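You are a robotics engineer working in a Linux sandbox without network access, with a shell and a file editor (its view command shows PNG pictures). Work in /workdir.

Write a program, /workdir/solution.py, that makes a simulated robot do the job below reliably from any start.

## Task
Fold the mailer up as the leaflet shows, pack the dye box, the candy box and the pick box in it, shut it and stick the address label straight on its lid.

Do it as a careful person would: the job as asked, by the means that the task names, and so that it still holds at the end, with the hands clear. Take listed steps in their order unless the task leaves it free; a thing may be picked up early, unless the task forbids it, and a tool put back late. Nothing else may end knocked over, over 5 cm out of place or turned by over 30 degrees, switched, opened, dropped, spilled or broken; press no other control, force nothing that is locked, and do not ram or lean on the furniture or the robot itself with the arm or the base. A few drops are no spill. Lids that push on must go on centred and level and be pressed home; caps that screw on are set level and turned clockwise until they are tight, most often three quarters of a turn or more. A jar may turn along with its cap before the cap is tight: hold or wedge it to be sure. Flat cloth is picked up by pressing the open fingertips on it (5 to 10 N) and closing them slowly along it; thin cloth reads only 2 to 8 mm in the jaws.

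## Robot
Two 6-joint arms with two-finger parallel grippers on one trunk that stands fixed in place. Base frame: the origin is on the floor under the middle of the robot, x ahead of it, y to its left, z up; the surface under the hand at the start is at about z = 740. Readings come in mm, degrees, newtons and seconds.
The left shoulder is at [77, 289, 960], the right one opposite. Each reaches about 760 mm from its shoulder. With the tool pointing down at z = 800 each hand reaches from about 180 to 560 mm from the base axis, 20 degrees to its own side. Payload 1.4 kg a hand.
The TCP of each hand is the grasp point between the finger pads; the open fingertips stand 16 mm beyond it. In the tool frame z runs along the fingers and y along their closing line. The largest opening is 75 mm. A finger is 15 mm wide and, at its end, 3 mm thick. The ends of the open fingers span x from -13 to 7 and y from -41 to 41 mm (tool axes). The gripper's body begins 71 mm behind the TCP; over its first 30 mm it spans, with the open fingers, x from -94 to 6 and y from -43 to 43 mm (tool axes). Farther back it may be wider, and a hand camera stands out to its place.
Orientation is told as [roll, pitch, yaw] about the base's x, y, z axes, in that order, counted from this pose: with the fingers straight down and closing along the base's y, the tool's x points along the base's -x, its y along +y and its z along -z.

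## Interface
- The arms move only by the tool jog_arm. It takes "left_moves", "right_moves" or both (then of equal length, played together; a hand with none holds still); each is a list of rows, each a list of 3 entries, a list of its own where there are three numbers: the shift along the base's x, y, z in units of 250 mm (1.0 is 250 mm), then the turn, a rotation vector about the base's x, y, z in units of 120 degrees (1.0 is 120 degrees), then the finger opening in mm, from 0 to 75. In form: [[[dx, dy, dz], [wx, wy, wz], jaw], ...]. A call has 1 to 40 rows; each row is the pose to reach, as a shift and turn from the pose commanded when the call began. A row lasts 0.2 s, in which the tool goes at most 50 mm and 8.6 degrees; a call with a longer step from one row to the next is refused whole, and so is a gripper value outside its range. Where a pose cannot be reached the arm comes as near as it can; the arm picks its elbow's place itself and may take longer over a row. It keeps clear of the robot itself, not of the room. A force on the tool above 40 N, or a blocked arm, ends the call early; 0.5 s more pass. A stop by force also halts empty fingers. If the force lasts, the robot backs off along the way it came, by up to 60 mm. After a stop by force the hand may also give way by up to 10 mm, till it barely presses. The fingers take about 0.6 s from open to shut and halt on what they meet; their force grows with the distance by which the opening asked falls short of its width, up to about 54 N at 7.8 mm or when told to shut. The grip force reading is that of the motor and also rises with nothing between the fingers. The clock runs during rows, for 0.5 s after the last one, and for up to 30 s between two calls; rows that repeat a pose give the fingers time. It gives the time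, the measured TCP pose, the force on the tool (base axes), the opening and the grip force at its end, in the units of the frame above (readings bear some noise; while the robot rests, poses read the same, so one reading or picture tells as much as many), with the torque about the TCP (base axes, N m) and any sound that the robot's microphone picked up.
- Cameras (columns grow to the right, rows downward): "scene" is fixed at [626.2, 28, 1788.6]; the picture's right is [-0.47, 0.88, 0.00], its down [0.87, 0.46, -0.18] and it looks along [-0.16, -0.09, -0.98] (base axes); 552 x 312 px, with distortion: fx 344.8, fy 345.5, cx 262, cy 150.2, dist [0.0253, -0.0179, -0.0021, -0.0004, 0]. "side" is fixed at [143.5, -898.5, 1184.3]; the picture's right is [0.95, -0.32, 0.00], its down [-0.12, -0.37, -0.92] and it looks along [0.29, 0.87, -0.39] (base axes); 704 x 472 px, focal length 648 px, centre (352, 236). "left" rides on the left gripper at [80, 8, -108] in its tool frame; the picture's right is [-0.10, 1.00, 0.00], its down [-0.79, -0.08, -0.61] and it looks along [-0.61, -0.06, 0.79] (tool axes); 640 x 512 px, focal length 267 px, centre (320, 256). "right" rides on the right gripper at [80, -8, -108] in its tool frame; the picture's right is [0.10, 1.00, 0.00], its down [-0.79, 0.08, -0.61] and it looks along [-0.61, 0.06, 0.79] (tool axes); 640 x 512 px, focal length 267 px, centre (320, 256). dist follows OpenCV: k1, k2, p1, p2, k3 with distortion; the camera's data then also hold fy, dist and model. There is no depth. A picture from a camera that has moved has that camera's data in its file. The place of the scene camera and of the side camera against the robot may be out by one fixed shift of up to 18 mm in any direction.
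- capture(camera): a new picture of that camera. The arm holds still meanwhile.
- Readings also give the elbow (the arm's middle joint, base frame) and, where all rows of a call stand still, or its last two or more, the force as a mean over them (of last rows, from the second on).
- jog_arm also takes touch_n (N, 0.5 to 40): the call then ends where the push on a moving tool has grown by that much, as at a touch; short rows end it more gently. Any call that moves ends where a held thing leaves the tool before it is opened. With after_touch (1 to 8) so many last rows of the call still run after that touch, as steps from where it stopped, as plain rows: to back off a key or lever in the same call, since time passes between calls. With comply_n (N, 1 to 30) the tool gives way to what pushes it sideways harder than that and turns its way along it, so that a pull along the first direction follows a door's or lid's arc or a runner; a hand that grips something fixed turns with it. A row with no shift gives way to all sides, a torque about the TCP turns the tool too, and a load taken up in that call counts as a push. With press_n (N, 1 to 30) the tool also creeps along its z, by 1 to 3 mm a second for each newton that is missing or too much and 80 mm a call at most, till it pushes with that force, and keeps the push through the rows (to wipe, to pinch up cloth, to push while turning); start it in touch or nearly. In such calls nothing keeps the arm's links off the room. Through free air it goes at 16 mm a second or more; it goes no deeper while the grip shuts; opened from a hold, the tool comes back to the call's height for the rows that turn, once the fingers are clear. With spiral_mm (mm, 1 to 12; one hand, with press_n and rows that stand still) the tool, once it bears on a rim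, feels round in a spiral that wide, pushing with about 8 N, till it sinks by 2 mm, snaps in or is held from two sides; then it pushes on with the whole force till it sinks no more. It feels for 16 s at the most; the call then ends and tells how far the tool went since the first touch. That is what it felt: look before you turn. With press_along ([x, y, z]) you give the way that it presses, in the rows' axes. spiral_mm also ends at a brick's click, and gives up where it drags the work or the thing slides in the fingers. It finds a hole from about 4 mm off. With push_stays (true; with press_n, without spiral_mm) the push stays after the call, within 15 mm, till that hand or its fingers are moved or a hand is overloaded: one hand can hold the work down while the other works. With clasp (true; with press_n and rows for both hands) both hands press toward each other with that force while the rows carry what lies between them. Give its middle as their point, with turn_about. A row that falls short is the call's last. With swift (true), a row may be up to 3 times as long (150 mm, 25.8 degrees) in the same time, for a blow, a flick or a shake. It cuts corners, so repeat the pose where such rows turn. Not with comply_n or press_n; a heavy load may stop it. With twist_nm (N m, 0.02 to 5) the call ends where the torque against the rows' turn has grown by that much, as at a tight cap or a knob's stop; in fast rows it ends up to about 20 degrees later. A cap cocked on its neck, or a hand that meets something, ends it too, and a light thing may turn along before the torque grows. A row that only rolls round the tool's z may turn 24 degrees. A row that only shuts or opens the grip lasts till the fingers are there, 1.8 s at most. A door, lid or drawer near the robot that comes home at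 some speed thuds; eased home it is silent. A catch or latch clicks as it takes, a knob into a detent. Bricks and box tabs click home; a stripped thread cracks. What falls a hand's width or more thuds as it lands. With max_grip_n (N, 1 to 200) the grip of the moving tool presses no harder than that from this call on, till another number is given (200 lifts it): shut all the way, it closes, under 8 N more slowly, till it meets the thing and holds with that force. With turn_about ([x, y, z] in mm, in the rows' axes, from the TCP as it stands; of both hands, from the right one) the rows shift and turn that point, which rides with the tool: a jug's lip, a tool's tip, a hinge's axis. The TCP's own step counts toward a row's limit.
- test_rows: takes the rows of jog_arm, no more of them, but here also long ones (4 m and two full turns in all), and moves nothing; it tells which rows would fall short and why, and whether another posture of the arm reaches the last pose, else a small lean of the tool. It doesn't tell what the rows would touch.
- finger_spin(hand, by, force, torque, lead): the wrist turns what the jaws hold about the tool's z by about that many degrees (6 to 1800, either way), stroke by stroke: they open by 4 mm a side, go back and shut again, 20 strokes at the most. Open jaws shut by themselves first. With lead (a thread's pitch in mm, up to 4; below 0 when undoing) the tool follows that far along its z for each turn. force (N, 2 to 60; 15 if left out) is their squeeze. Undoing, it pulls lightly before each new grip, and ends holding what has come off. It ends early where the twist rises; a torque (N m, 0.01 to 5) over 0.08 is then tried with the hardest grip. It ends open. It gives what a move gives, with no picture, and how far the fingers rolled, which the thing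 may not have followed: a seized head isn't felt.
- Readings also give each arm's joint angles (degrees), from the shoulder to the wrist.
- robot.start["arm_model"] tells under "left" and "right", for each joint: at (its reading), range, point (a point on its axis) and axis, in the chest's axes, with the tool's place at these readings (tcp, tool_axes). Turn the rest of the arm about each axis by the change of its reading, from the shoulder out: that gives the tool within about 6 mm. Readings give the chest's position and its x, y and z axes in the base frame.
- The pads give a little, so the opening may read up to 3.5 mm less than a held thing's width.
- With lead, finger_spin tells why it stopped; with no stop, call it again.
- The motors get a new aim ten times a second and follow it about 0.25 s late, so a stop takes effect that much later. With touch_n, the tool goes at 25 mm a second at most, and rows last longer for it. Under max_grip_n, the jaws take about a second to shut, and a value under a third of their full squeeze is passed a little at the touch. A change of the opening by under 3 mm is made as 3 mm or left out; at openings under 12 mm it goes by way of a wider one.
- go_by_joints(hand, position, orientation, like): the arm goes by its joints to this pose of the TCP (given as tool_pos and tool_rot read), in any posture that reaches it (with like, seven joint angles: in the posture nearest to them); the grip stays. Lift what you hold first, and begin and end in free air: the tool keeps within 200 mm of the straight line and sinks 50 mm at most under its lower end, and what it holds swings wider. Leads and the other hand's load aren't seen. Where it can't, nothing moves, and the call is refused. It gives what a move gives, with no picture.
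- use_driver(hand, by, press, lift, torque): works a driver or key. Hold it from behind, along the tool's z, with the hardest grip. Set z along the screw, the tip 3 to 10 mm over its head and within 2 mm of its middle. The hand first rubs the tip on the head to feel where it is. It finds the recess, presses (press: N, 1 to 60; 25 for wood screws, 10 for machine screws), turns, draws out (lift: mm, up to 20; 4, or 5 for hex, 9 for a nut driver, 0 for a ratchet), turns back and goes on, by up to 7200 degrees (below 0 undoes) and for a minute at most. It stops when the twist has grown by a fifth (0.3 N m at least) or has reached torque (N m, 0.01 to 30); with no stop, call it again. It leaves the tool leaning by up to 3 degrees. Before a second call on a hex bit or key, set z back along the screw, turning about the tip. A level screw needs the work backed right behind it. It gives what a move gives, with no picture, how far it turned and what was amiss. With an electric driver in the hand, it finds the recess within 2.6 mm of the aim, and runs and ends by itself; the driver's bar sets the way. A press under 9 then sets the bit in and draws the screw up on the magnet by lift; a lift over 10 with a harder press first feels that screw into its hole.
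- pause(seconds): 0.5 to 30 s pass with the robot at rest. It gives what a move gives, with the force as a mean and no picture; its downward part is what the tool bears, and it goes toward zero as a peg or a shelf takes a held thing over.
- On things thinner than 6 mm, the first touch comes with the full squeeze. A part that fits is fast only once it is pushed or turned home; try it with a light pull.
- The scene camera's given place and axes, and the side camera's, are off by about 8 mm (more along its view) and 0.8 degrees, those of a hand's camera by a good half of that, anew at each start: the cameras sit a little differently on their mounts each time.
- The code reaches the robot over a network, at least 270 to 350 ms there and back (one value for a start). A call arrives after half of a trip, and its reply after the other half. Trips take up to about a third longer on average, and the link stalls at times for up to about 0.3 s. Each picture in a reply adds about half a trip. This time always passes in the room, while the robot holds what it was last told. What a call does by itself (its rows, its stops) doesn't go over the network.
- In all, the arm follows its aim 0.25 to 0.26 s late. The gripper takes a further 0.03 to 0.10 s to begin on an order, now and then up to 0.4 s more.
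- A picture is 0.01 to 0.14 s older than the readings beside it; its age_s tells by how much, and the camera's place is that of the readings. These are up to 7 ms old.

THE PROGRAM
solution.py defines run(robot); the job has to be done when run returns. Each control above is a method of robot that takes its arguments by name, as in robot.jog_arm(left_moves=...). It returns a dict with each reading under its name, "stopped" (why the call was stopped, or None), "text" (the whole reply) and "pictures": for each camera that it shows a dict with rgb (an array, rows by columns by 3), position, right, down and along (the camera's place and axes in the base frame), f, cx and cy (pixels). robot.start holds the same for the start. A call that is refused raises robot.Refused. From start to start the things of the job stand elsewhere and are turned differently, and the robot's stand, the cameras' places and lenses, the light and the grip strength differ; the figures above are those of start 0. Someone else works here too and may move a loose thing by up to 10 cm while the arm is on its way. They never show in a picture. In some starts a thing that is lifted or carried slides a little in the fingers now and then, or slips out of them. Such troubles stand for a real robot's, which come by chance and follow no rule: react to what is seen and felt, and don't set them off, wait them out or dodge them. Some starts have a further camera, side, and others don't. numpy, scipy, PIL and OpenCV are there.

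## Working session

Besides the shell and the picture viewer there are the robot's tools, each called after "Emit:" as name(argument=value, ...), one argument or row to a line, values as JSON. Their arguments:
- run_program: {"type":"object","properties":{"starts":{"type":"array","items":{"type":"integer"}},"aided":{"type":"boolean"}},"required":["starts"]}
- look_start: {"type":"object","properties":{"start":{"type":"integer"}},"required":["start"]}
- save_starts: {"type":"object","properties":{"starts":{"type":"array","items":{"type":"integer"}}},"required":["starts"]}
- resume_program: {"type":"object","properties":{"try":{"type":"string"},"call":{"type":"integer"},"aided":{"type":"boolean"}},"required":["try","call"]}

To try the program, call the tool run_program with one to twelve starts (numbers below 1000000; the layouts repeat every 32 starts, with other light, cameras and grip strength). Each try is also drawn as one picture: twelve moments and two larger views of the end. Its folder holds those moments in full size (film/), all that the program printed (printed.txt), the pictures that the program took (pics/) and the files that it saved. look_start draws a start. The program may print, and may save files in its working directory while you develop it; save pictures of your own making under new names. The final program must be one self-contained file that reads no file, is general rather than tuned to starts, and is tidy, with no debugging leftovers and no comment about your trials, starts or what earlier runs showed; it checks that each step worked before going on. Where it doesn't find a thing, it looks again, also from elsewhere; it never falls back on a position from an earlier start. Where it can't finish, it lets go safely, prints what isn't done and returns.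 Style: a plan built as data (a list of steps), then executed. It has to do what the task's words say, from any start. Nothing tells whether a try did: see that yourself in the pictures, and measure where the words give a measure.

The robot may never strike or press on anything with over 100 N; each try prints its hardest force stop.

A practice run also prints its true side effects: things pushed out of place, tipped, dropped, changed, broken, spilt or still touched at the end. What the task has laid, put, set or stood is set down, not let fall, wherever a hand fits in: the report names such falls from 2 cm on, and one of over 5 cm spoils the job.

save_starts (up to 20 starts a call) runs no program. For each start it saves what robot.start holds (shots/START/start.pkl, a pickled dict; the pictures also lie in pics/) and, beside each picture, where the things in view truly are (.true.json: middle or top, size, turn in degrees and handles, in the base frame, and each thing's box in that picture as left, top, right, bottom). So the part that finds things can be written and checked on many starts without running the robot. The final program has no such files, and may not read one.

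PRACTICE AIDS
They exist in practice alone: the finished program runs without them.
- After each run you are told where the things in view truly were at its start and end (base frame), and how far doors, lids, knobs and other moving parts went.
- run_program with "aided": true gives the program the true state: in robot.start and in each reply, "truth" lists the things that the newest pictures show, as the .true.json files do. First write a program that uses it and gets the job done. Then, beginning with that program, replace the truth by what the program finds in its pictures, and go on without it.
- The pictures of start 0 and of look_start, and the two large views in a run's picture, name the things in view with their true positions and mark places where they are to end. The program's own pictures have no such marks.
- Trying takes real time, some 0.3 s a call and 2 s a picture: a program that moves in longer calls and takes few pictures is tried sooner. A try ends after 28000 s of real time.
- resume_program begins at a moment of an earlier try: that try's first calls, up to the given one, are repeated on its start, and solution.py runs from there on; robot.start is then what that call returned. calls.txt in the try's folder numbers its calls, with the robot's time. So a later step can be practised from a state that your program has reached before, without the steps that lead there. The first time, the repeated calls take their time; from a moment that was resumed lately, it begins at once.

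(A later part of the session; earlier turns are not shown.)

```bash
cd /workdir && cat src/j_pack.py
```

```text
# ---------------------------------------------------------------- the boxes

PACKING_LEAN = 27      # this keeps the hand clear of the front wall and the wrist clear of the lid


def box_grip(name, lean, flip=0, offset=0):
    """The open fingers round a box, in the box's frame."""
    return Spot(rz(flip) @ (offset, 0, 3.5), rz(flip) @ ry(lean) @ rz(90), BOXES[name][1] + 20).raised()


def packing_grip(name, flip=0):
    return box_grip(name, PACKING_LEAN, flip, 4)


def box_demand(job, hand, name, grip, avoid, mailer=None):
    outline, card = dense([rectangle(*BOXES[name])], 30), (mailer or job.mailer).surface()
    standing = card[card[:, 2] > TABLE + 30]
    return Demand(job, done_by(hand, [grip, grip.shifted(z=70)]), outline, outline * 1.3, avoid, standing if len(standing) else None)


def others(job, name):
    return [box_outline(other, place) for other, place in job.boxes.items() if other != name]


def nearest_hand(job, place):
    return job.rig.left if place.y > 0 else job.rig.right


def look_for_box(job, hand, name):
    """Finds a box anew from close by, or else from farther up."""
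    last = job.boxes[name]
    for distance, radius in ((230, 130), (340, 260)):
        view = job.picture_of(hand, last, 0, distance)
        view.hide(job.mailer.polygons() if job.angle("back wall") > 45 else [], 2)
        place = find_box([view], name, Chart.around(last, radius, 2.5))
        if place:
            job.boxes[name] = place
            if place.distance(last) < 60:
                return
            return look_for_box(job, hand, name)
    raise Trouble(f"the {name} is not to be found")


def box_way(hand, grip, here, goal):
    """Places from here to a goal, turning the way round that the wrist allows, and the joints' least leeway on it."""
    short = wrap(goal.yaw - here.yaw)
    ways = [[Frame(*values) for values in np.linspace((here.x, here.y, here.yaw), (goal.x, goal.y, here.yaw + turn), 10)]
            for turn in (short, short - math.copysign(360, short))]
    return max(((way, min(2, *(hand.leeway([grip], place) for place in way))) for way in ways), key=lambda choice: choice[1])


def holds_box(hand, name):
    return abs(hand.opening - BOXES[name][1] + 1) < 5


def take_box(job, hand, name, grip):
    """Grips a box, unless it has gone from its place meanwhile. Returns the hold, in the box's frame, or None."""
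    place = job.boxes[name]
    with hand.working_in(place):
        hand.travel(grip.shifted(z=80), rest=1)
        view = job.rig.shoot(hand)
        if view.cover([box_outline(name, place) + (0, 0, BOX_HEIGHT)], (0.3 - bare(view)) * view.open) < 0:
            return None
        miss = hand.miss(grip.shifted(z=22), 120)
        hand.go(grip.shifted(*miss), speed=40, rest=1)
        hand.go(replace(grip, grip=0).shifted(*miss), rest=6, max_grip_n=24)
        if holds_box(hand, name):
            return replace(grip, tip=hand.spot().tip, grip=0)
        hand.grip(grip.jaw, max_grip_n=200)
        hand.go(grip.shifted(z=80), speed=100)


def set_box_down(job, hand, name, hold, floor=0):
    """Lowers a box to its place in the hand's frame and lets go. Tells whether the fingers still had it there."""
    if holds_box(hand, name):
        miss = hand.miss(hold.shifted(z=floor + 10))
        hand.go(hold.shifted(*miss).shifted(z=floor).pressing(2), speed=20, rest=1)
    came = holds_box(hand, name)
    job.boxes[name] = Frame(*hand.true_pose()[0][:2], hand.frame.yaw)
    hand.grip(BOXES[name][1] + 12, max_grip_n=200)
    hand.go(hold.opened(hand.jaw).shifted(z=floor / 2 + 40).backed(65), speed=100)
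    return came


def held_box(hand, name, hold, slid=0, swung=0):
    """The corners of a box in the fingers, if it has slid along their pads and swung between them by so much."""
    (length, width), spot = BOXES[name], hand.spot()
    block = corners((-length / 2, length / 2), (-width / 2, width / 2), (0, BOX_HEIGHT)) - hold.tip + (slid, 0, -5)
    return hand.frame.to_base((((block @ ry(swung).T + (0, 0, 5)) @ hold.turn @ spot.turn.T) + spot.tip) @ hand.mirror)


def sits_well(view, hand, name, hold):
    """Whether a box is still in the fingers as it was taken, and by how much it has swung between them."""
    worth = np.where(box_colour(view, name), view.open, -view.open * bare(view))

    def score(values):
        points = held_box(hand, name, hold, *values)
        return view.cover([points[cv2.convexHull(view.project(points).astype(np.float32), returnPoints=False).ravel()]], worth)

    (_, swung), top = climb(score, max(corners(range(-32, 33, 8), range(-75, 76, 15)), key=score), (4, 8))
    return max(map(score, corners(range(-6, 7, 3), (-8, 0, 8)))) > 0.8 * top, swung


def move_box(job, hand, name, grip, goal):
    """Picks a box up and sets it down elsewhere on the table. Tells whether it came along."""
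    way, hold = box_way(hand, grip, job.boxes[name], goal)[0], take_box(job, hand, name, grip)
    if not hold:
        return False
    hand.follow([hand.command(hold.shifted(z=28), place) for place in way], speed=120)
    with hand.working_in(goal):
        return set_box_down(job, hand, name, hold)


def taking_demands(job, hand, name):
    """Grips by which a box may be picked up, each with what it asks."""
    near = job.table.clear_of(others(job, name))
    return [(grip, box_demand(job, hand, name, grip, near)) for lean in range(-40, 41, 10) for flip in (0, 180)
            for grip in [box_grip(name, lean, flip)]]


def drag_box(job, hand, name, from_behind):
    """Draws a box that the hand cannot take to a handier place, with the fingertips pressed on its top or set behind it."""
    here, outline = job.boxes[name], dense([rectangle(*BOXES[name])], 30)
    demands = [demand for _, demand in taking_demands(job, hand, name)]
    near, card = job.table.clear_of(others(job, name)), job.table.clear_of(job.mailer.polygons())

    def cost(goal):
        swept = np.vstack([place.to_base(outline) for place in straight_way(here, goal)])
        tight = np.maximum(0, (12 - near(swept).min(), 12 - job.table.room(swept).min(), -job.table.inset(swept).min(), -card(swept).min() / 2))
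        return min(demand.cost(goal) for demand in demands) + 10 * tight.sum() + goal.distance(here) / 5

    goal = min((Frame(here.x + x, here.y + y, here.yaw) for x, y in corners(range(-135, 136, 30), range(-135, 136, 30))), key=cost)
    frame = facing(hand, here)
    way = frame.to_local(goal.origin) @ hand.mirror / goal.distance(here)
    rim = goal.distance(here) / np.abs(2 * here.to_local(goal.origin)[:2] / BOXES[name]).max()
    shift, behind = way * (goal.distance(here) + 14 * from_behind), vec(0, 0, 7) - way * (rim + 14)

    def effort(spot):
        work = done_by(hand, [spot, spot.shifted(*shift), spot.shifted(z=40)])
        return Demand(job, work, outline, outline, near).cost(frame) + 6 * (3 - np.trace(spot.turn)) - 30 * (spot.tip[2] < BOX_HEIGHT)

    spot = min((Spot(tip, rx(lean) @ rz(yaw), 20 * (yaw == 0)).raised() for tip in [(0, 0, BOX_HEIGHT + 1), behind][:1 + from_behind]
                for yaw in (0, 45, -45, 90, -90) for lean in range(-30, 41 + abs(yaw) // 6, 5)), key=effort)
    with hand.working_in(frame):
        hand.travel(spot.shifted(z=70))
        hand.go(spot.shifted(z=14), rest=1)
        if spot.tip[2] > BOX_HEIGHT:
            spot = spot.pressing(7).shifted(z=hand.settle(spot.pressing(7)))
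        hand.go(spot, spot.shifted(*shift), speed=40, rest=1)
        hand.go(spot.pressing(0).shifted(*shift).shifted(z=70), speed=80)
    job.boxes[name] = goal


def packing_demands(job, hand, name):
    """What each of the two grips asks by which a box can go straight into the mailer."""
    near = job.table.clear_of(others(job, name))
    mailer = job.mailer if job.angle("back wall") > 45 else job.folded
    return {flip: box_demand(job, hand, name, packing_grip(name, flip), near, mailer) for flip in (0, 180)}


def best_parking(job, hand, name, area):
    """A grip on a box and a place for it outside an area, from where it can be packed; None if it cannot be taken."""
    here, near, outside = job.boxes[name], job.table.clear_of(others(job, name)), job.table.clear_of(area)
    takes = sorted(((demand.cost(here) + 20 * (1 - grip.turn[2, 2]), grip, demand) for grip, demand in taking_demands(job, hand, name)
                    if demand.allows(here)), key=lambda take: take[0])
    if not takes:
        return None
    packing, outline, options = packing_demands(job, hand, name), dense([rectangle(*BOXES[name])], 30), []
    for x, y in corners(np.arange(job.table.front + 35, 700, 15), hand.side * np.arange(60, 520, 15)):
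        rooms = job.table.room(np.linspace((here.x, here.y), (x, y), 12))
        crossing = rooms.min()
        for place in [Frame(x, y, yaw) for yaw in range(0, 180, 30) if crossing > min(25, rooms[0] - 3) and outside(vec((x, y))) > 15]:
            points = place.to_base(outline)
            spare = min(outside(points).min() + 10, near(points).min() - 8, job.table.room(points).min(), job.table.inset(points).min())
            if spare > 5:
                cost = min(demand.cost(place) for demand in packing.values()) + max(0, math.hypot(x - 60, abs(y) - 300) - 520) ** 2 / 150
                options.append((cost + max(0, 30 - spare) ** 2 / 8 + max(0, 60 - crossing) ** 2 / 20 + place.distance(here) / 40, place))
    if not options:
        raise Trouble(f"there is no room for the {name}")
    choices = [(cost + taking + demand.cost(turned), grip, turned) for cost, place in sorted(options, key=lambda option: option[0])[:80]
               for taking, grip, demand in takes[:8] for turned in (place, Frame(place.x, place.y, place.yaw + 180))]
    return min(sorted(choices, key=lambda choice: choice[0])[:100],
               key=lambda choice: choice[0] - 10 * box_way(hand, choice[1], here, choice[2])[1])[1:]


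def park_box(job, name, area):
    """Sees to it that a box lies outside an area and ready to be packed. Returns the hand for it and whether it was moved."""
    hand, outside, parked = nearest_hand(job, job.boxes[name]), job.table.clear_of(area), False
    rest(hand.other)
    for attempt in range(8):
        look_for_box(job, hand, name)
        place = job.boxes[name]
        ready = max(demand.margins(place).min() for demand in packing_demands(job, hand, name).values()) > 1.5
        if parked or ready and outside(dense([box_outline(name, place)])).min() > 0:
            return hand, parked
        choice = best_parking(job, hand, name, area)
        if choice:
            parked = move_box(job, hand, name, *choice)
        else:
            drag_box(job, hand, name, attempt % 2)
    raise Trouble(f"the {name} cannot be set aside")


def plan_places(job, spots):
    """Chooses the place for packing. Returns polygons that cover the mailer and the low hands at all places on the way there."""
    free, rig = job.table.clear_of([]), job.rig
    stages = [(spots, {}), (front_wall_work(rig.right), {}), (ear_work(job), {"front wall": 90}),
              (roll_work(rig.left), rolled(rig.right)), (closing_work(job), rolled(rig.left))]
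    area, mailer = [], job.mailer
    for work, angles in stages:
        demand = mailer_demand(job, work, mailer.changed(**angles), free)
        place = best_station(job, demand, mailer)
        for each in [mailer] + (route(job, place) if work is spots else straight_way(mailer, place)):
            mailer = mailer.changed((each.x, each.y, each.yaw), **angles)
            area += mailer.polygons()
        area += [place.to_base(rectangle(24, 24) + point) for point in demand.low]
    job.folded = mailer
    return area


def park_boxes(job, area):
    def distance(name):
        place = job.boxes[name]
        return math.hypot(place.x - 60, abs(place.y) - 300)

    for name in sorted(job.boxes, key=distance):
        park_box(job, name, area)
    for hand in job.rig.hands:
        rest(hand)


def put_in_mailer(job, hand, name):
    """Sets a box down in the mailer, on those already there, or back if it slips. Tells whether it came to the mailer."""
    demands, here = packing_demands(job, hand, name), job.boxes[name]
    flip = min(demands, key=lambda each: demands[each].cost(here))
    hold = take_box(job, hand, name, packing_grip(name, flip))
    if not hold:
        return False
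    with hand.working_in(here):
        hand.go(hold.shifted(z=100), speed=80)
    for _ in range(2):
        expected = job.mailer.place()
        with hand.working_in(Frame(*expected.to_base((0, -2, 0))[:2], expected.yaw + 90 * hand.side - flip)):
            hand.travel(hold.shifted(z=55).backed(65), 150, rest=1)
            view = job.rig.shoot(hand)
            fast, swung = sits_well(view, hand, name, hold) if holds_box(hand, name) else (True, 0)
            view.hide([held_box(hand, name, hold)], 8)
            if not fast:
                break
            if not job.recognise([view], {}, 0.45) or job.mailer.distance(expected) < 12:
                hand.go(hold.shifted(z=85), speed=80)
                return set_box_down(job, hand, name, hold, 2 * HALF + BOX_HEIGHT * len(job.packed))
    with hand.working_in(here):
        hand.travel(hold.shifted(z=100), 150)
        hand.go(hold.shifted(u=np.clip(swung, -30, 30), z=50), speed=80)
        set_box_down(job, hand, name, hold)
    return False


def look_into_mailer(job, hand, name):
    """How many square mm of a box's colour show within the mailer, and how many stick out over its front wall."""
    view, chart = job.picture(hand, INTO), Chart.around(job.mailer, 180, 2.0)
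    colour = ndimage.binary_opening(chart.lay(view, box_colour(view, name) * view.open, LID_HINGE[2]) > 0.5, np.ones((2, 2)))
    return [4 * int((colour & (chart.draw([job.mailer.to_base(area)]) > 0)).sum())
            for area in (rectangle(190, 116), rectangle(150, 36, shift=-81))]


def push_box_in(hand):
    """Pushes a box that has come to lie on the front wall back, so that it slides into the mailer."""
    spots = [Spot((0, v, z), rx(PACKING_LEAN), 16) for v, z in ((-120, 120), (-120, 77), (-46, 77), (-38, 62), (-46, 120))]
    hand.travel(spots[0])
    hand.go(*spots[1:], speed=40)


def pack_box(job, name):
    hand, near, placed = nearest_hand(job, job.boxes[name]), job.mailer.distance(job.boxes[name]) < 200, False
    for _ in range(8):
        rest(hand.other)
        job.look(hand, BEFORE)
        inside, over = look_into_mailer(job, hand, name) if near else (0, 0)
        if over > 150:
            push_box_in(hand)
        elif placed or inside > 400:
            job.packed.append(name)
            del job.boxes[name]
            return
        elif not bring_mailer(job):
            rest(hand)
            hand, parked = park_box(job, name, [job.mailer.to_base(rectangle(300, 170))])
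            if parked:
                job.look(hand, BEFORE)
            near, placed = True, put_in_mailer(job, hand, name)
    raise Trouble(f"the {name} does not get into the mailer")


def packing_work(job):
    return [(hand, Spot((0, -8, height), rx(PACKING_LEAN), 60)) for hand in job.rig.hands for height in (20, 100)]
```

```bash
cd /workdir && cat src/a_geometry.py src/b_arm.py
```

```text
"""Folds the mailer, packs the three boxes in it, shuts it and sticks the address label on its lid.

Lengths are in mm, angles in degrees and forces in N. Hand poses are written for the right hand in a
frame on the table (u to the right, v away from the robot, z up) and are mirrored for the left hand.
"""
import copy
import itertools
import math
import re
from contextlib import contextmanager, suppress
from dataclasses import dataclass, replace

import cv2
import numpy as np
from scipy import ndimage
from scipy.spatial.transform import Rotation

TABLE = 740.0
UPRIGHT = np.eye(3)


class Trouble(Exception):
    """A step did not go as it should."""


class OutOfReach(Trouble):
    """A hand did not get to where it was sent."""


# ---------------------------------------------------------------- geometry

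def vec(*values):
    return np.array(values, float)


def rotation(vector):
    return cv2.Rodrigues(np.radians(np.asarray(vector, float)))[0]


def rotation_vector(matrix):
    return Rotation.from_matrix(matrix).as_rotvec(degrees=True)


def rx(angle):
    return rotation((angle, 0, 0))


def ry(angle):
    return rotation((0, angle, 0))


def rz(angle):
    return rotation((0, 0, angle))


def polar(angle):
    return vec(math.cos(math.radians(angle)), math.sin(math.radians(angle)))


def wrap(angle, period=360):
    return (angle + period / 2) % period - period / 2


def corners(*spans):
    return np.array(list(itertools.product(*spans)), float)


def rectangle(length, width, height=0, shift=0):
    return vec((1, 1, 0), (-1, 1, 0), (-1, -1, 0), (1, -1, 0)) * vec(length, width, 0) / 2 + vec(0, shift, height)


def dense(polygons, step=12):
    """Points along the outlines of polygons."""
    return np.vstack([np.linspace(start, end, 1 + int(np.linalg.norm(end - start) / step), endpoint=False)
                      for polygon in polygons for start, end in zip(polygon, np.roll(polygon, -1, axis=0))])


@dataclass
class Frame:
    """A place on the table. At a yaw of -90 its v axis points straight away from the robot."""
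    x: float
    y: float
    yaw: float = -90.0

    @property
    def origin(self):
        return vec(self.x, self.y, TABLE)

    @property
    def axes(self):
        return rz(self.yaw)

    def to_base(self, points):
        return np.asarray(points, float) @ self.axes.T + self.origin

    def to_local(self, points):
        return (np.asarray(points, float) - self.origin) @ self.axes

    def place(self):
        return Frame(self.x, self.y, self.yaw)

    def put(self, other):
        self.x, self.y, self.yaw = other.x, other.y, other.yaw

    def distance(self, other):
        return math.hypot(self.x - other.x, self.y - other.y)


def climb(score, start, steps, rounds=3):
    """Pattern search for the highest score near start."""
    best, steps = np.array(start, float), np.array(steps, float)
    top = score(best)
    for _ in range(rounds):
        for _ in range(12):
            trials = [best + sign * step for step in np.diag(steps) for sign in (1, -1)]
            scores = [score(trial) for trial in trials]
            if max(scores) <= top:
                break
            best, top = trials[int(np.argmax(scores))], max(scores)
        steps /= 2
    return best, top


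# ---------------------------------------------------------------- arms

TIP = 16.0                                              # fingertips beyond the TCP
WRIST = vec(44, 0, 166.3)                               # the TCP from the wrist, in tool axes
CAMERA_PITCH = 37.7
DOWN = (0, 0, -1)
LEVEL = np.diag([-1.0, 1.0, -1.0])                      # tool axes at roll, pitch, yaw = 0
PLAIN = vec((0, -1, 0), (-1, 0, 0), (0, 0, -1))         # the same in a frame at a yaw of -90
JOINT_RANGE = vec((-148, 173), (-88, 118), (22, 175), (-88, 88), (2, 178), (-118, 118))
STIFFNESS = vec(320, 320, 320, 36, 15, 12)              # N m per radian
SAG = vec(0, 1.5, 0.8, 3.1, 8.0, 1.7)                   # bend beyond the readings, per metre of the hand's lever
FOOT = corners((120, 170), range(-450, 451, 30), (TABLE + 70, TABLE + 118))     # the robot's foot, which the arms keep off
FINGER = ((16, -5.5, 2), (-6, -29, 5.5), (-28, -56, 14), (-44, -94, 23), (-55, -94, 24.5))  # z, least x, thickness


def forward(side, angles):
    """TCP, tool axes, joint points and joint axes of the left (side 1) or right (side -1) arm."""
    y = 300 * side
    points = vec((60, y, 960), (80, y, 960), (80, y, 1224), (20, y, 1469), (20, y, 1543), (20, y, 1543))
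    axes = vec((0, 0, -side), (0, 1, 0), (0, 1, 0), (0, 1, 0), (-side, 0, 0), (0, 1, 0))
    turn, shift = UPRIGHT, np.zeros(3)
    for i, angle in enumerate(angles):
        step = rotation(axes[i] * angle)
        placed = turn @ points[i] + shift
        axes[i], turn = turn @ axes[i], turn @ step
        shift, points[i] = placed - turn @ points[i], placed
    return turn @ vec(64, 133.7 * side, 1543) + shift, turn @ vec((1, 0, 0), (0, 0, -side), (0, side, 0)), points, axes


def inverse(side, position, axes):
    """Joint angles for a tool pose, or None beyond the arm's length."""
    wx, wy, wz = (position - axes @ WRIST - (60, 300 * side, 960)).tolist()
    (xx, yx, zx), (xy, yy, zy), (xz, yz, zz) = axes.tolist()
    swing = math.atan2(wy, wx)
    cos, sin = math.cos(swing), math.sin(swing)
    pitch = math.atan2(zx * cos + zy * sin, zz) % math.tau
    out, up = math.hypot(wx, wy) - 20 - 74 * math.sin(pitch), wz - 74 * math.cos(pitch)
    upper, fore = 264, math.hypot(60, 245)
    bend = (out ** 2 + up ** 2 - upper ** 2 - fore ** 2) / (2 * upper * fore)
    if abs(bend) > 1:
        return None
    bend = math.acos(bend)
    shoulder = math.atan2(out, up) - math.atan2(fore * math.sin(bend), upper + fore * math.cos(bend))
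    elbow = bend + math.atan2(60, 245)
    tilt = math.acos(max(-1, min(1, side * (zx * sin - zy * cos))))
    a, b, c = cos * math.cos(pitch), sin * math.cos(pitch), -math.sin(pitch)
    roll = side * math.atan2(a * yx + b * yy + c * yz, a * xx + b * xy + c * xz)
    return np.degrees((-side * swing, shoulder, elbow, pitch - shoulder - elbow, tilt, roll))


def leeway(side, position, axes):
    """How far the joints stay within their ranges."""
    angles = inverse(side, position, axes)
    if angles is None:
        return -60.0
    return min((angles - JOINT_RANGE[:, 0]).min(), (JOINT_RANGE[:, 1] - angles).min())


def within_reach(side, position, axes):
    """The pose itself, or the nearest one pitched or rolled about the fingertips that the arm reaches."""
    if leeway(side, position, axes) > 0.5:
        return position, axes
    tip = position + TIP * axes[:, 2]
    across = vec(300 * side - tip[1], tip[0] - 60, 0)
    for angle, axis, sign in itertools.product(range(1, 50), (across / np.linalg.norm(across), axes[:, 2]), (1, -1)):
        turned = rotation(axis * angle * sign) @ axes
        if leeway(side, tip - TIP * turned[:, 2], turned) > 0.5:
            return tip - TIP * turned[:, 2], turned
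    raise OutOfReach("a pose is out of reach")


def levers(side, angles, point=None):
    """Joint torques in N m per newton at a point, or else at the hand's centre of mass."""
    position, axes, points, joint_axes = forward(side, angles)
    point = position - axes @ (30, 0, 85) if point is None else point
    return np.cross(joint_axes, (point - points) / 1000)


class Calibration:
    """How an arm truly stands: shift and turn of its base, joint offsets, shift and turn of its camera."""
    USUAL = vec(1.8, 0, -1, 0, -1, 0, 0, 0.2, 0.1, 0.1, 0, 0, 0, 0, 0, 0, 0, 0)
    SPREAD = vec(9, 2.5, 1, 0.35, 0.5, 0.4, 0.5, 0.5, 0.4, 1.9, 1.6, 2.8, 3, 3.5, 12, 0.4, 0.4, 0.4)

    def __init__(self, side, values=USUAL):
        self.side, self.values, self.offsets = side, values, values[6:12]
        self.mount = np.r_[ry(-CAMERA_PITCH) @ values[12:15], values[15:]]
        shoulder = vec(60, 300 * side, 960)
        self.turn = rotation(values[3:6])
        self.shift = values[:3] + shoulder - self.turn @ shoulder

    def bend(self, angles):
        return self.offsets + SAG * (levers(self.side, angles) @ DOWN)

    def true_pose(self, angles):
        """TCP, tool axes and joint points at these joint readings."""
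        position, axes, points, _ = forward(self.side, angles + self.bend(angles))
        return self.turn @ position + self.shift, self.turn @ axes, points @ self.turn.T + self.shift

    def readings(self, position, axes):
        """The joint readings at which the tool truly has this pose, or a near one."""
        angles = inverse(self.side, *within_reach(self.side, self.turn.T @ (position - self.shift), self.turn.T @ axes))
        return angles - self.bend(angles)

    def camera_pose(self, view):
        """Where the hand's camera truly was for a picture."""
        (read, read_axes), (position, axes, _) = forward(self.side, view.angles)[:2], self.true_pose(view.angles)
        position = position + axes @ (read_axes.T @ (view.given.position - read) + self.mount[:3])
        return position, axes @ rotation(self.mount[3:]) @ read_axes.T @ view.given.axes

    def fingertip_pixels(self, view):
        """Where the open fingertips show in a picture."""
        position, axes = forward(self.side, view.angles)[:2]
        camera = view.given.moved(np.r_[axes @ self.mount[:3], axes @ self.mount[3:]])
        return camera.project(corners((6,), (-39.2, 39.2), (15.5,)) @ axes.T + position)


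def gripper_parts(jaw):
    """The gripper as convex sets of points in tool axes: finger pieces, body, motor and camera."""
    parts = [np.vstack([corners((x, 6.5), (sign * jaw / 2, sign * (jaw / 2 + thick)), (z,)) for z, x, thick in pair])
             for pair in zip(FINGER, FINGER[1:]) for sign in (1, -1)]
    motor = vec(*[(*(30 * polar(angle) - (44, 0)), z) for angle in range(0, 360, 45) for z in (-81, -205)])
    return parts + [corners((-94, 7), (-43, 43), (-53, -81)), motor, corners((-15, 108), (-20, 20), (-106, -140))]


def gap(points, side, position, axes, jaw):
    """How far the gripper and the wrist's motor are from the nearest of these points; negative if one is within them."""
    half = max(43, jaw / 2 + 24)
    middles = vec((-11, 0, 5), (-25, 0, -17), (-44, 0, -54), (-44, 0, -160), (46, 0, -123))
    sizes = vec((18, jaw / 2 + 6, 11), (32, jaw / 2 + 14, 11), (51, half, 27), (30, 30, 80), (62, 20, 17))
    wrist = position - axes @ WRIST
    out = np.cross(axes[:, 2], (300 * side - wrist[1], wrist[0] - 60, 0))
    out /= np.linalg.norm(out)
    motor = np.abs((points - wrist - 52 * out) @ np.c_[out, axes[:, 2], np.cross(out, axes[:, 2])]) - (52, 33, 33)
    beyond = np.vstack([motor, *(np.abs((points - position) @ axes - middles[:, None]) - sizes[:, None])])
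    return (np.linalg.norm(np.maximum(beyond, 0), axis=1) + np.minimum(beyond.max(axis=1), 0)).min()


def between(start, end, step, turn_step):
    """Evenly spaced poses after one pose up to another."""
    shift, turn = end[0] - start[0], rotation_vector(end[1] @ start[1].T)
    count = math.ceil(max(np.linalg.norm(shift) / step, np.linalg.norm(turn) / turn_step, 1e-6))
    return [(start[0] + share * shift, rotation(share * turn) @ start[1]) for share in np.arange(1, count + 1) / count]


@dataclass
class Spot:
    """A pose of the hand, given by where a fingertip is."""
    tip: tuple
    turn: np.ndarray = None     # from fingers down, closing along u
    jaw: float = 0
    push: tuple = (0, 0, 0)     # force that the tip is to exert
    finger: int = 0             # which tip: 0 midway; unturned, 1 is the outer and -1 the inner one
    grip: float = None          # opening to ask for, where the card is to keep the fingers at jaw

    def __post_init__(self):
        self.tip = np.array(self.tip, float)
        self.turn = UPRIGHT if self.turn is None else self.turn

    def shifted(self, u=0, v=0, z=0):
        return replace(self, tip=self.tip + (u, v, z))

    def backed(self, distance):
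        """The same pose, drawn back along the fingers."""
        return replace(self, tip=self.tip + distance * self.turn[:, 2])

    def centred(self):
        """The same pose, given by the point between the fingertips."""
        return replace(self, tip=self.tip - self.turn[:, 0] * self.finger * self.jaw / 2, finger=0)

    def raised(self):
        """Higher by as much as a leaning fingertip's corner hangs below its middle."""
        return self.shifted(z=6 * abs(self.turn[2, 1]))

    def pressing(self, force):
        return replace(self, push=(0, 0, -force))

    def opened(self, jaw):
        return replace(self, jaw=jaw, grip=None)


class Hand:
    """One arm. It keeps track of its commanded pose and allows for the give of its joints."""

    def __init__(self, rig, name, frame):
        self.rig, self.name, self.frame = rig, name, frame
        self.side = 1 if name == "left" else -1
        self.mirror = np.diag([-self.side, 1.0, 1.0])
        self.calibration, self.wood = Calibration(self.side), None
        self.aim, self.sure, self.jaw = self.reading(), True, min(75.0, self.opening)

    @property
    def other(self):
        return self.rig.right if self.side == 1 else self.rig.left

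    @property
    def opening(self):
        return self.rig.last[self.name + "_opening"]

    @property
    def force(self):
        return np.linalg.norm(self.rig.last[self.name + "_contact_force"])

    @contextmanager
    def working_in(self, frame):
        usual, self.frame = self.frame, frame
        try:
            yield
        finally:
            self.frame = usual

    def reading(self):
        turn = Rotation.from_euler("xyz", self.rig.last[self.name + "_tool_rot"], degrees=True).as_matrix()
        return vec(*self.rig.last[self.name + "_tool_pos"]), turn @ LEVEL

    def angles(self):
        return inverse(self.side, *self.reading())

    def true_pose(self):
        return self.calibration.true_pose(self.angles())

    def spot(self, finger=0):
        """Where the hand is now, in its frame."""
        position, axes = self.true_pose()[:2]
        turn = self.mirror @ self.frame.axes.T @ axes @ np.diag([1, -self.side, 1]) @ PLAIN.T
        tip = self.mirror @ self.frame.to_local(position) + turn @ vec(finger * self.opening / 2, 0, -TIP)
        return Spot(tip, turn, self.opening, finger=finger, grip=self.jaw)

    def pose(self, spot, frame=None):
        """TCP and tool axes for a spot."""
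        frame = frame or self.frame
        centre = spot.tip - spot.turn @ vec(spot.finger * spot.jaw / 2, 0, -TIP)
        axes = frame.axes @ self.mirror @ spot.turn @ PLAIN @ np.diag([1, -self.side, 1])
        return frame.to_base(self.mirror @ centre), axes

    def leeway(self, spots, frame=None):
        return min(leeway(self.side, *self.pose(spot, frame)) for spot in spots)

    def command(self, spot, frame=None):
        """The pose and opening to command so that the hand comes to the spot and pushes as it says."""
        frame = frame or self.frame
        angles = self.calibration.readings(*self.pose(spot, frame))
        position, axes = forward(self.side, angles)[:2]
        tip = position + axes @ (0, self.side * spot.finger * spot.jaw / 2, TIP)
        torque = levers(self.side, angles, tip) @ frame.axes @ self.mirror @ spot.push
        position, axes = forward(self.side, angles + np.degrees(torque / STIFFNESS))[:2]
        return position, axes, spot.jaw if spot.grip is None else spot.grip

    def push(self):
        """The force that the fingertips exert, from how far the joints trail their command."""
        position, axes = self.reading()
        angles, aimed = self.angles(), inverse(self.side, *within_reach(self.side, *self.aim))
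        weight = 1 / vec(1, 1, 1, 0.15, 0.1, 0.1)
        lever = levers(self.side, angles, position + TIP * axes[:, 2]) * weight[:, None]
        force = np.linalg.lstsq(lever, np.radians(aimed - angles) * STIFFNESS * weight, rcond=None)[0]
        return self.mirror @ self.frame.axes.T @ force

    def go(self, *spots, **options):
        return self.follow([self.command(spot) for spot in spots], **options)

    def risk(self, pose, jaw, obstacles):
        """Grows as a pose comes near to obstacles or to the ends of the joints' ranges."""
        return max(0, 25 - gap(obstacles, self.side, *pose, jaw)) ** 2 + 30 * max(0, 2 - leeway(self.side, *pose))

    def travel(self, spot, speed=240, rest=0):
        """Goes to a spot through free air, over or round the mailer and the other hand."""
        mailer, obstacles = self.rig.mailer, self.rig.obstacles(self)
        start, goal, jaw = self.true_pose()[:2], self.pose(spot), max(spot.jaw, self.opening)

        def moved(pose, height, out=-np.inf, front=np.inf):
            u, v, z = self.mirror @ mailer.to_local(pose[0])
            return mailer.to_base(self.mirror @ (max(u, out), min(v, front), max(z, height))), pose[1]

        def cost(way):
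            legs = list(zip([start] + way, way + [goal]))
            if max(np.linalg.norm(rotation_vector(a[1] @ b[1].T)) for a, b in legs) > 160:
                return np.inf
            return sum(self.risk(pose, jaw, obstacles) + 3 for leg in legs for pose in between(*leg, 30, 12))

        end = self.command(spot)
        halfway = forward(self.side, (self.angles() + self.calibration.readings(*goal)) / 2)[1]
        ways = [[], [((start[0] + goal[0]) / 2, halfway)]]
        for height in (120, 200, 260):
            first, last = moved(start, height), moved(goal, height)
            ways += [[first], [last], [first, last], [first, ((first[0] + last[0]) / 2, halfway), last],
                     [first, moved(start, height, 290), moved(goal, height, 290), last]]
            ways += [[first, (moved(start, height, 280, -50)[0], axes), last] for axes in (start[1], goal[1], halfway)]
        vias = [(*forward(self.side, self.calibration.readings(*pose))[:2], self.jaw) for pose in min(ways, key=cost)]
        self.follow(vias + [end], speed=speed, rest=rest)
        if not self.sure:
            self.anchor()
            self.follow([end], speed=speed, rest=rest)

    def grip(self, jaw, rest=3, **options):
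        return self.follow([(*self.aim, jaw)], rest=rest, **options)

    def nudge(self, shift, **options):
        return self.follow([(self.aim[0] + shift, self.aim[1], self.jaw)], **options)

    def follow(self, goals, speed=200, spin=40, rest=0, **options):
        """Moves through commanded poses, then stands still for so many rows. Returns what was heard."""
        rows = [(*within_reach(self.side, *pose), goal[2])
                for start, goal in zip([self.aim] + goals, goals) for pose in between(start, goal, speed / 5, spin / 5)]
        rows += rows[-1:] * rest
        heard = ""
        while rows:
            rows = [(*pose, rows[0][2]) for pose in between(self.aim, rows[0], 49, 8.4)[:-1]] + rows
            done = self.send(rows[:40], options)
            rows, heard = rows[done:], heard + str(self.rig.last.get("heard") or "")
        return heard

    def send(self, rows, options):
        """One jog call. Returns how many of the rows are done."""
        start, start_axes = self.aim
        moves = [[((position - start) / 250).tolist(), (rotation_vector(axes @ start_axes.T) / 120).tolist(), float(jaw)]
                 for position, axes, jaw in rows]
        reply = self.rig.call("jog_arm", **{self.name + "_moves": moves}, **options)
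        stopped = str(reply["stopped"] or "")
        row = re.search(r"row (\d+)", stopped)
        done = min(max(int(row.group(1)), 1), len(rows)) if row else len(rows)
        position, axes, self.jaw = rows[done - 1]
        reached = self.reading()
        if "press_n" in options:
            position, self.sure = vec(*position[:2], reached[0][2] - max(0, reply[self.name + "_contact_force"][2]) / 2), False
        self.aim = position, axes
        for hand in self.rig.hands if stopped else ():
            hand.aim, hand.sure = hand.reading(), False
        if stopped and "left the tool" not in stopped:
            raise Trouble(f"the {self.name} hand was stopped: {stopped}")
        if "out of reach" in reply["text"]:
            short = max(np.linalg.norm(position - reached[0]), 2.5 * np.linalg.norm(rotation_vector(axes @ reached[1].T)))
            self.aim, self.sure = reached if short > 14 else self.aim, False
            if short > 28:
                raise OutOfReach(f"the {self.name} hand does not get to where it is sent")
        return done

    def miss(self, spot, speed=60):
        """Goes to a spot in free air. Returns how far the joints' friction keeps the tip from it."""
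        self.go(spot, speed=speed, rest=2)
        return np.clip(spot.tip - self.spot(spot.finger).tip, -7, 7)

    def settle(self, spot):
        """Lowers the fingertips till they press as the spot says. Returns how much higher than the spot that is."""
        height, touch = 3.0, [spot.pressing(0).shifted(z=-3)] * 2
        for _ in range(4):
            self.go(*touch, spot.shifted(z=height), speed=30, rest=1)
            excess, touch = spot.push[2] - self.push()[2] - 3, []
            if abs(excess) < 3:
                break
            height += np.clip(excess / 4, -3, 3)
        return height

    def pinch(self, spot, **options):
        """Shuts the fingers on card."""
        self.go(spot, rest=4, max_grip_n=200, **options)
        if self.opening < 1:
            raise Trouble(f"the {self.name} hand missed the card")

    def swing(self, spots, force, frames=itertools.repeat(None), **options):
        """Moves on from the first spot through the others while it presses the work down on the table."""
        goals = [self.command(spot, frame) for spot, frame in zip(spots, frames)]
        sunk = vec(0, 0, self.aim[0][2] - goals[0][0][2])
        return self.follow([(position + sunk, axes, jaw) for position, axes, jaw in goals[1:]], speed=60, spin=25,
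                           press_n=force, press_along=DOWN, **options)

    def leave(self, jaw=24, distance=90):
        """Lets go and draws back along the fingers, or upward if the robot's foot is near."""
        self.grip(jaw, max_grip_n=200)
        back = -distance * self.aim[1][:, 2]
        clear = gap(FOOT, self.side, self.aim[0] + back, self.aim[1], jaw) > 20
        with suppress(OutOfReach):
            self.nudge(back if clear else (0, 0, 0.8 * distance), speed=150, rest=1)
        self.anchor()

    def anchor(self):
        """Makes the commanded pose certain again after pressing. The hand has to be in free air."""
        position, axes = self.reading()
        angles = Rotation.from_matrix(axes @ LEVEL).as_euler("xyz", degrees=True)
        with suppress(Trouble):
            self.rig.call("go_by_joints", hand=self.name, position=position.tolist(), orientation=angles.tolist(),
                          like=self.rig.last[self.name + "_joint angles"])
            self.aim, self.sure = (position, axes), True
```

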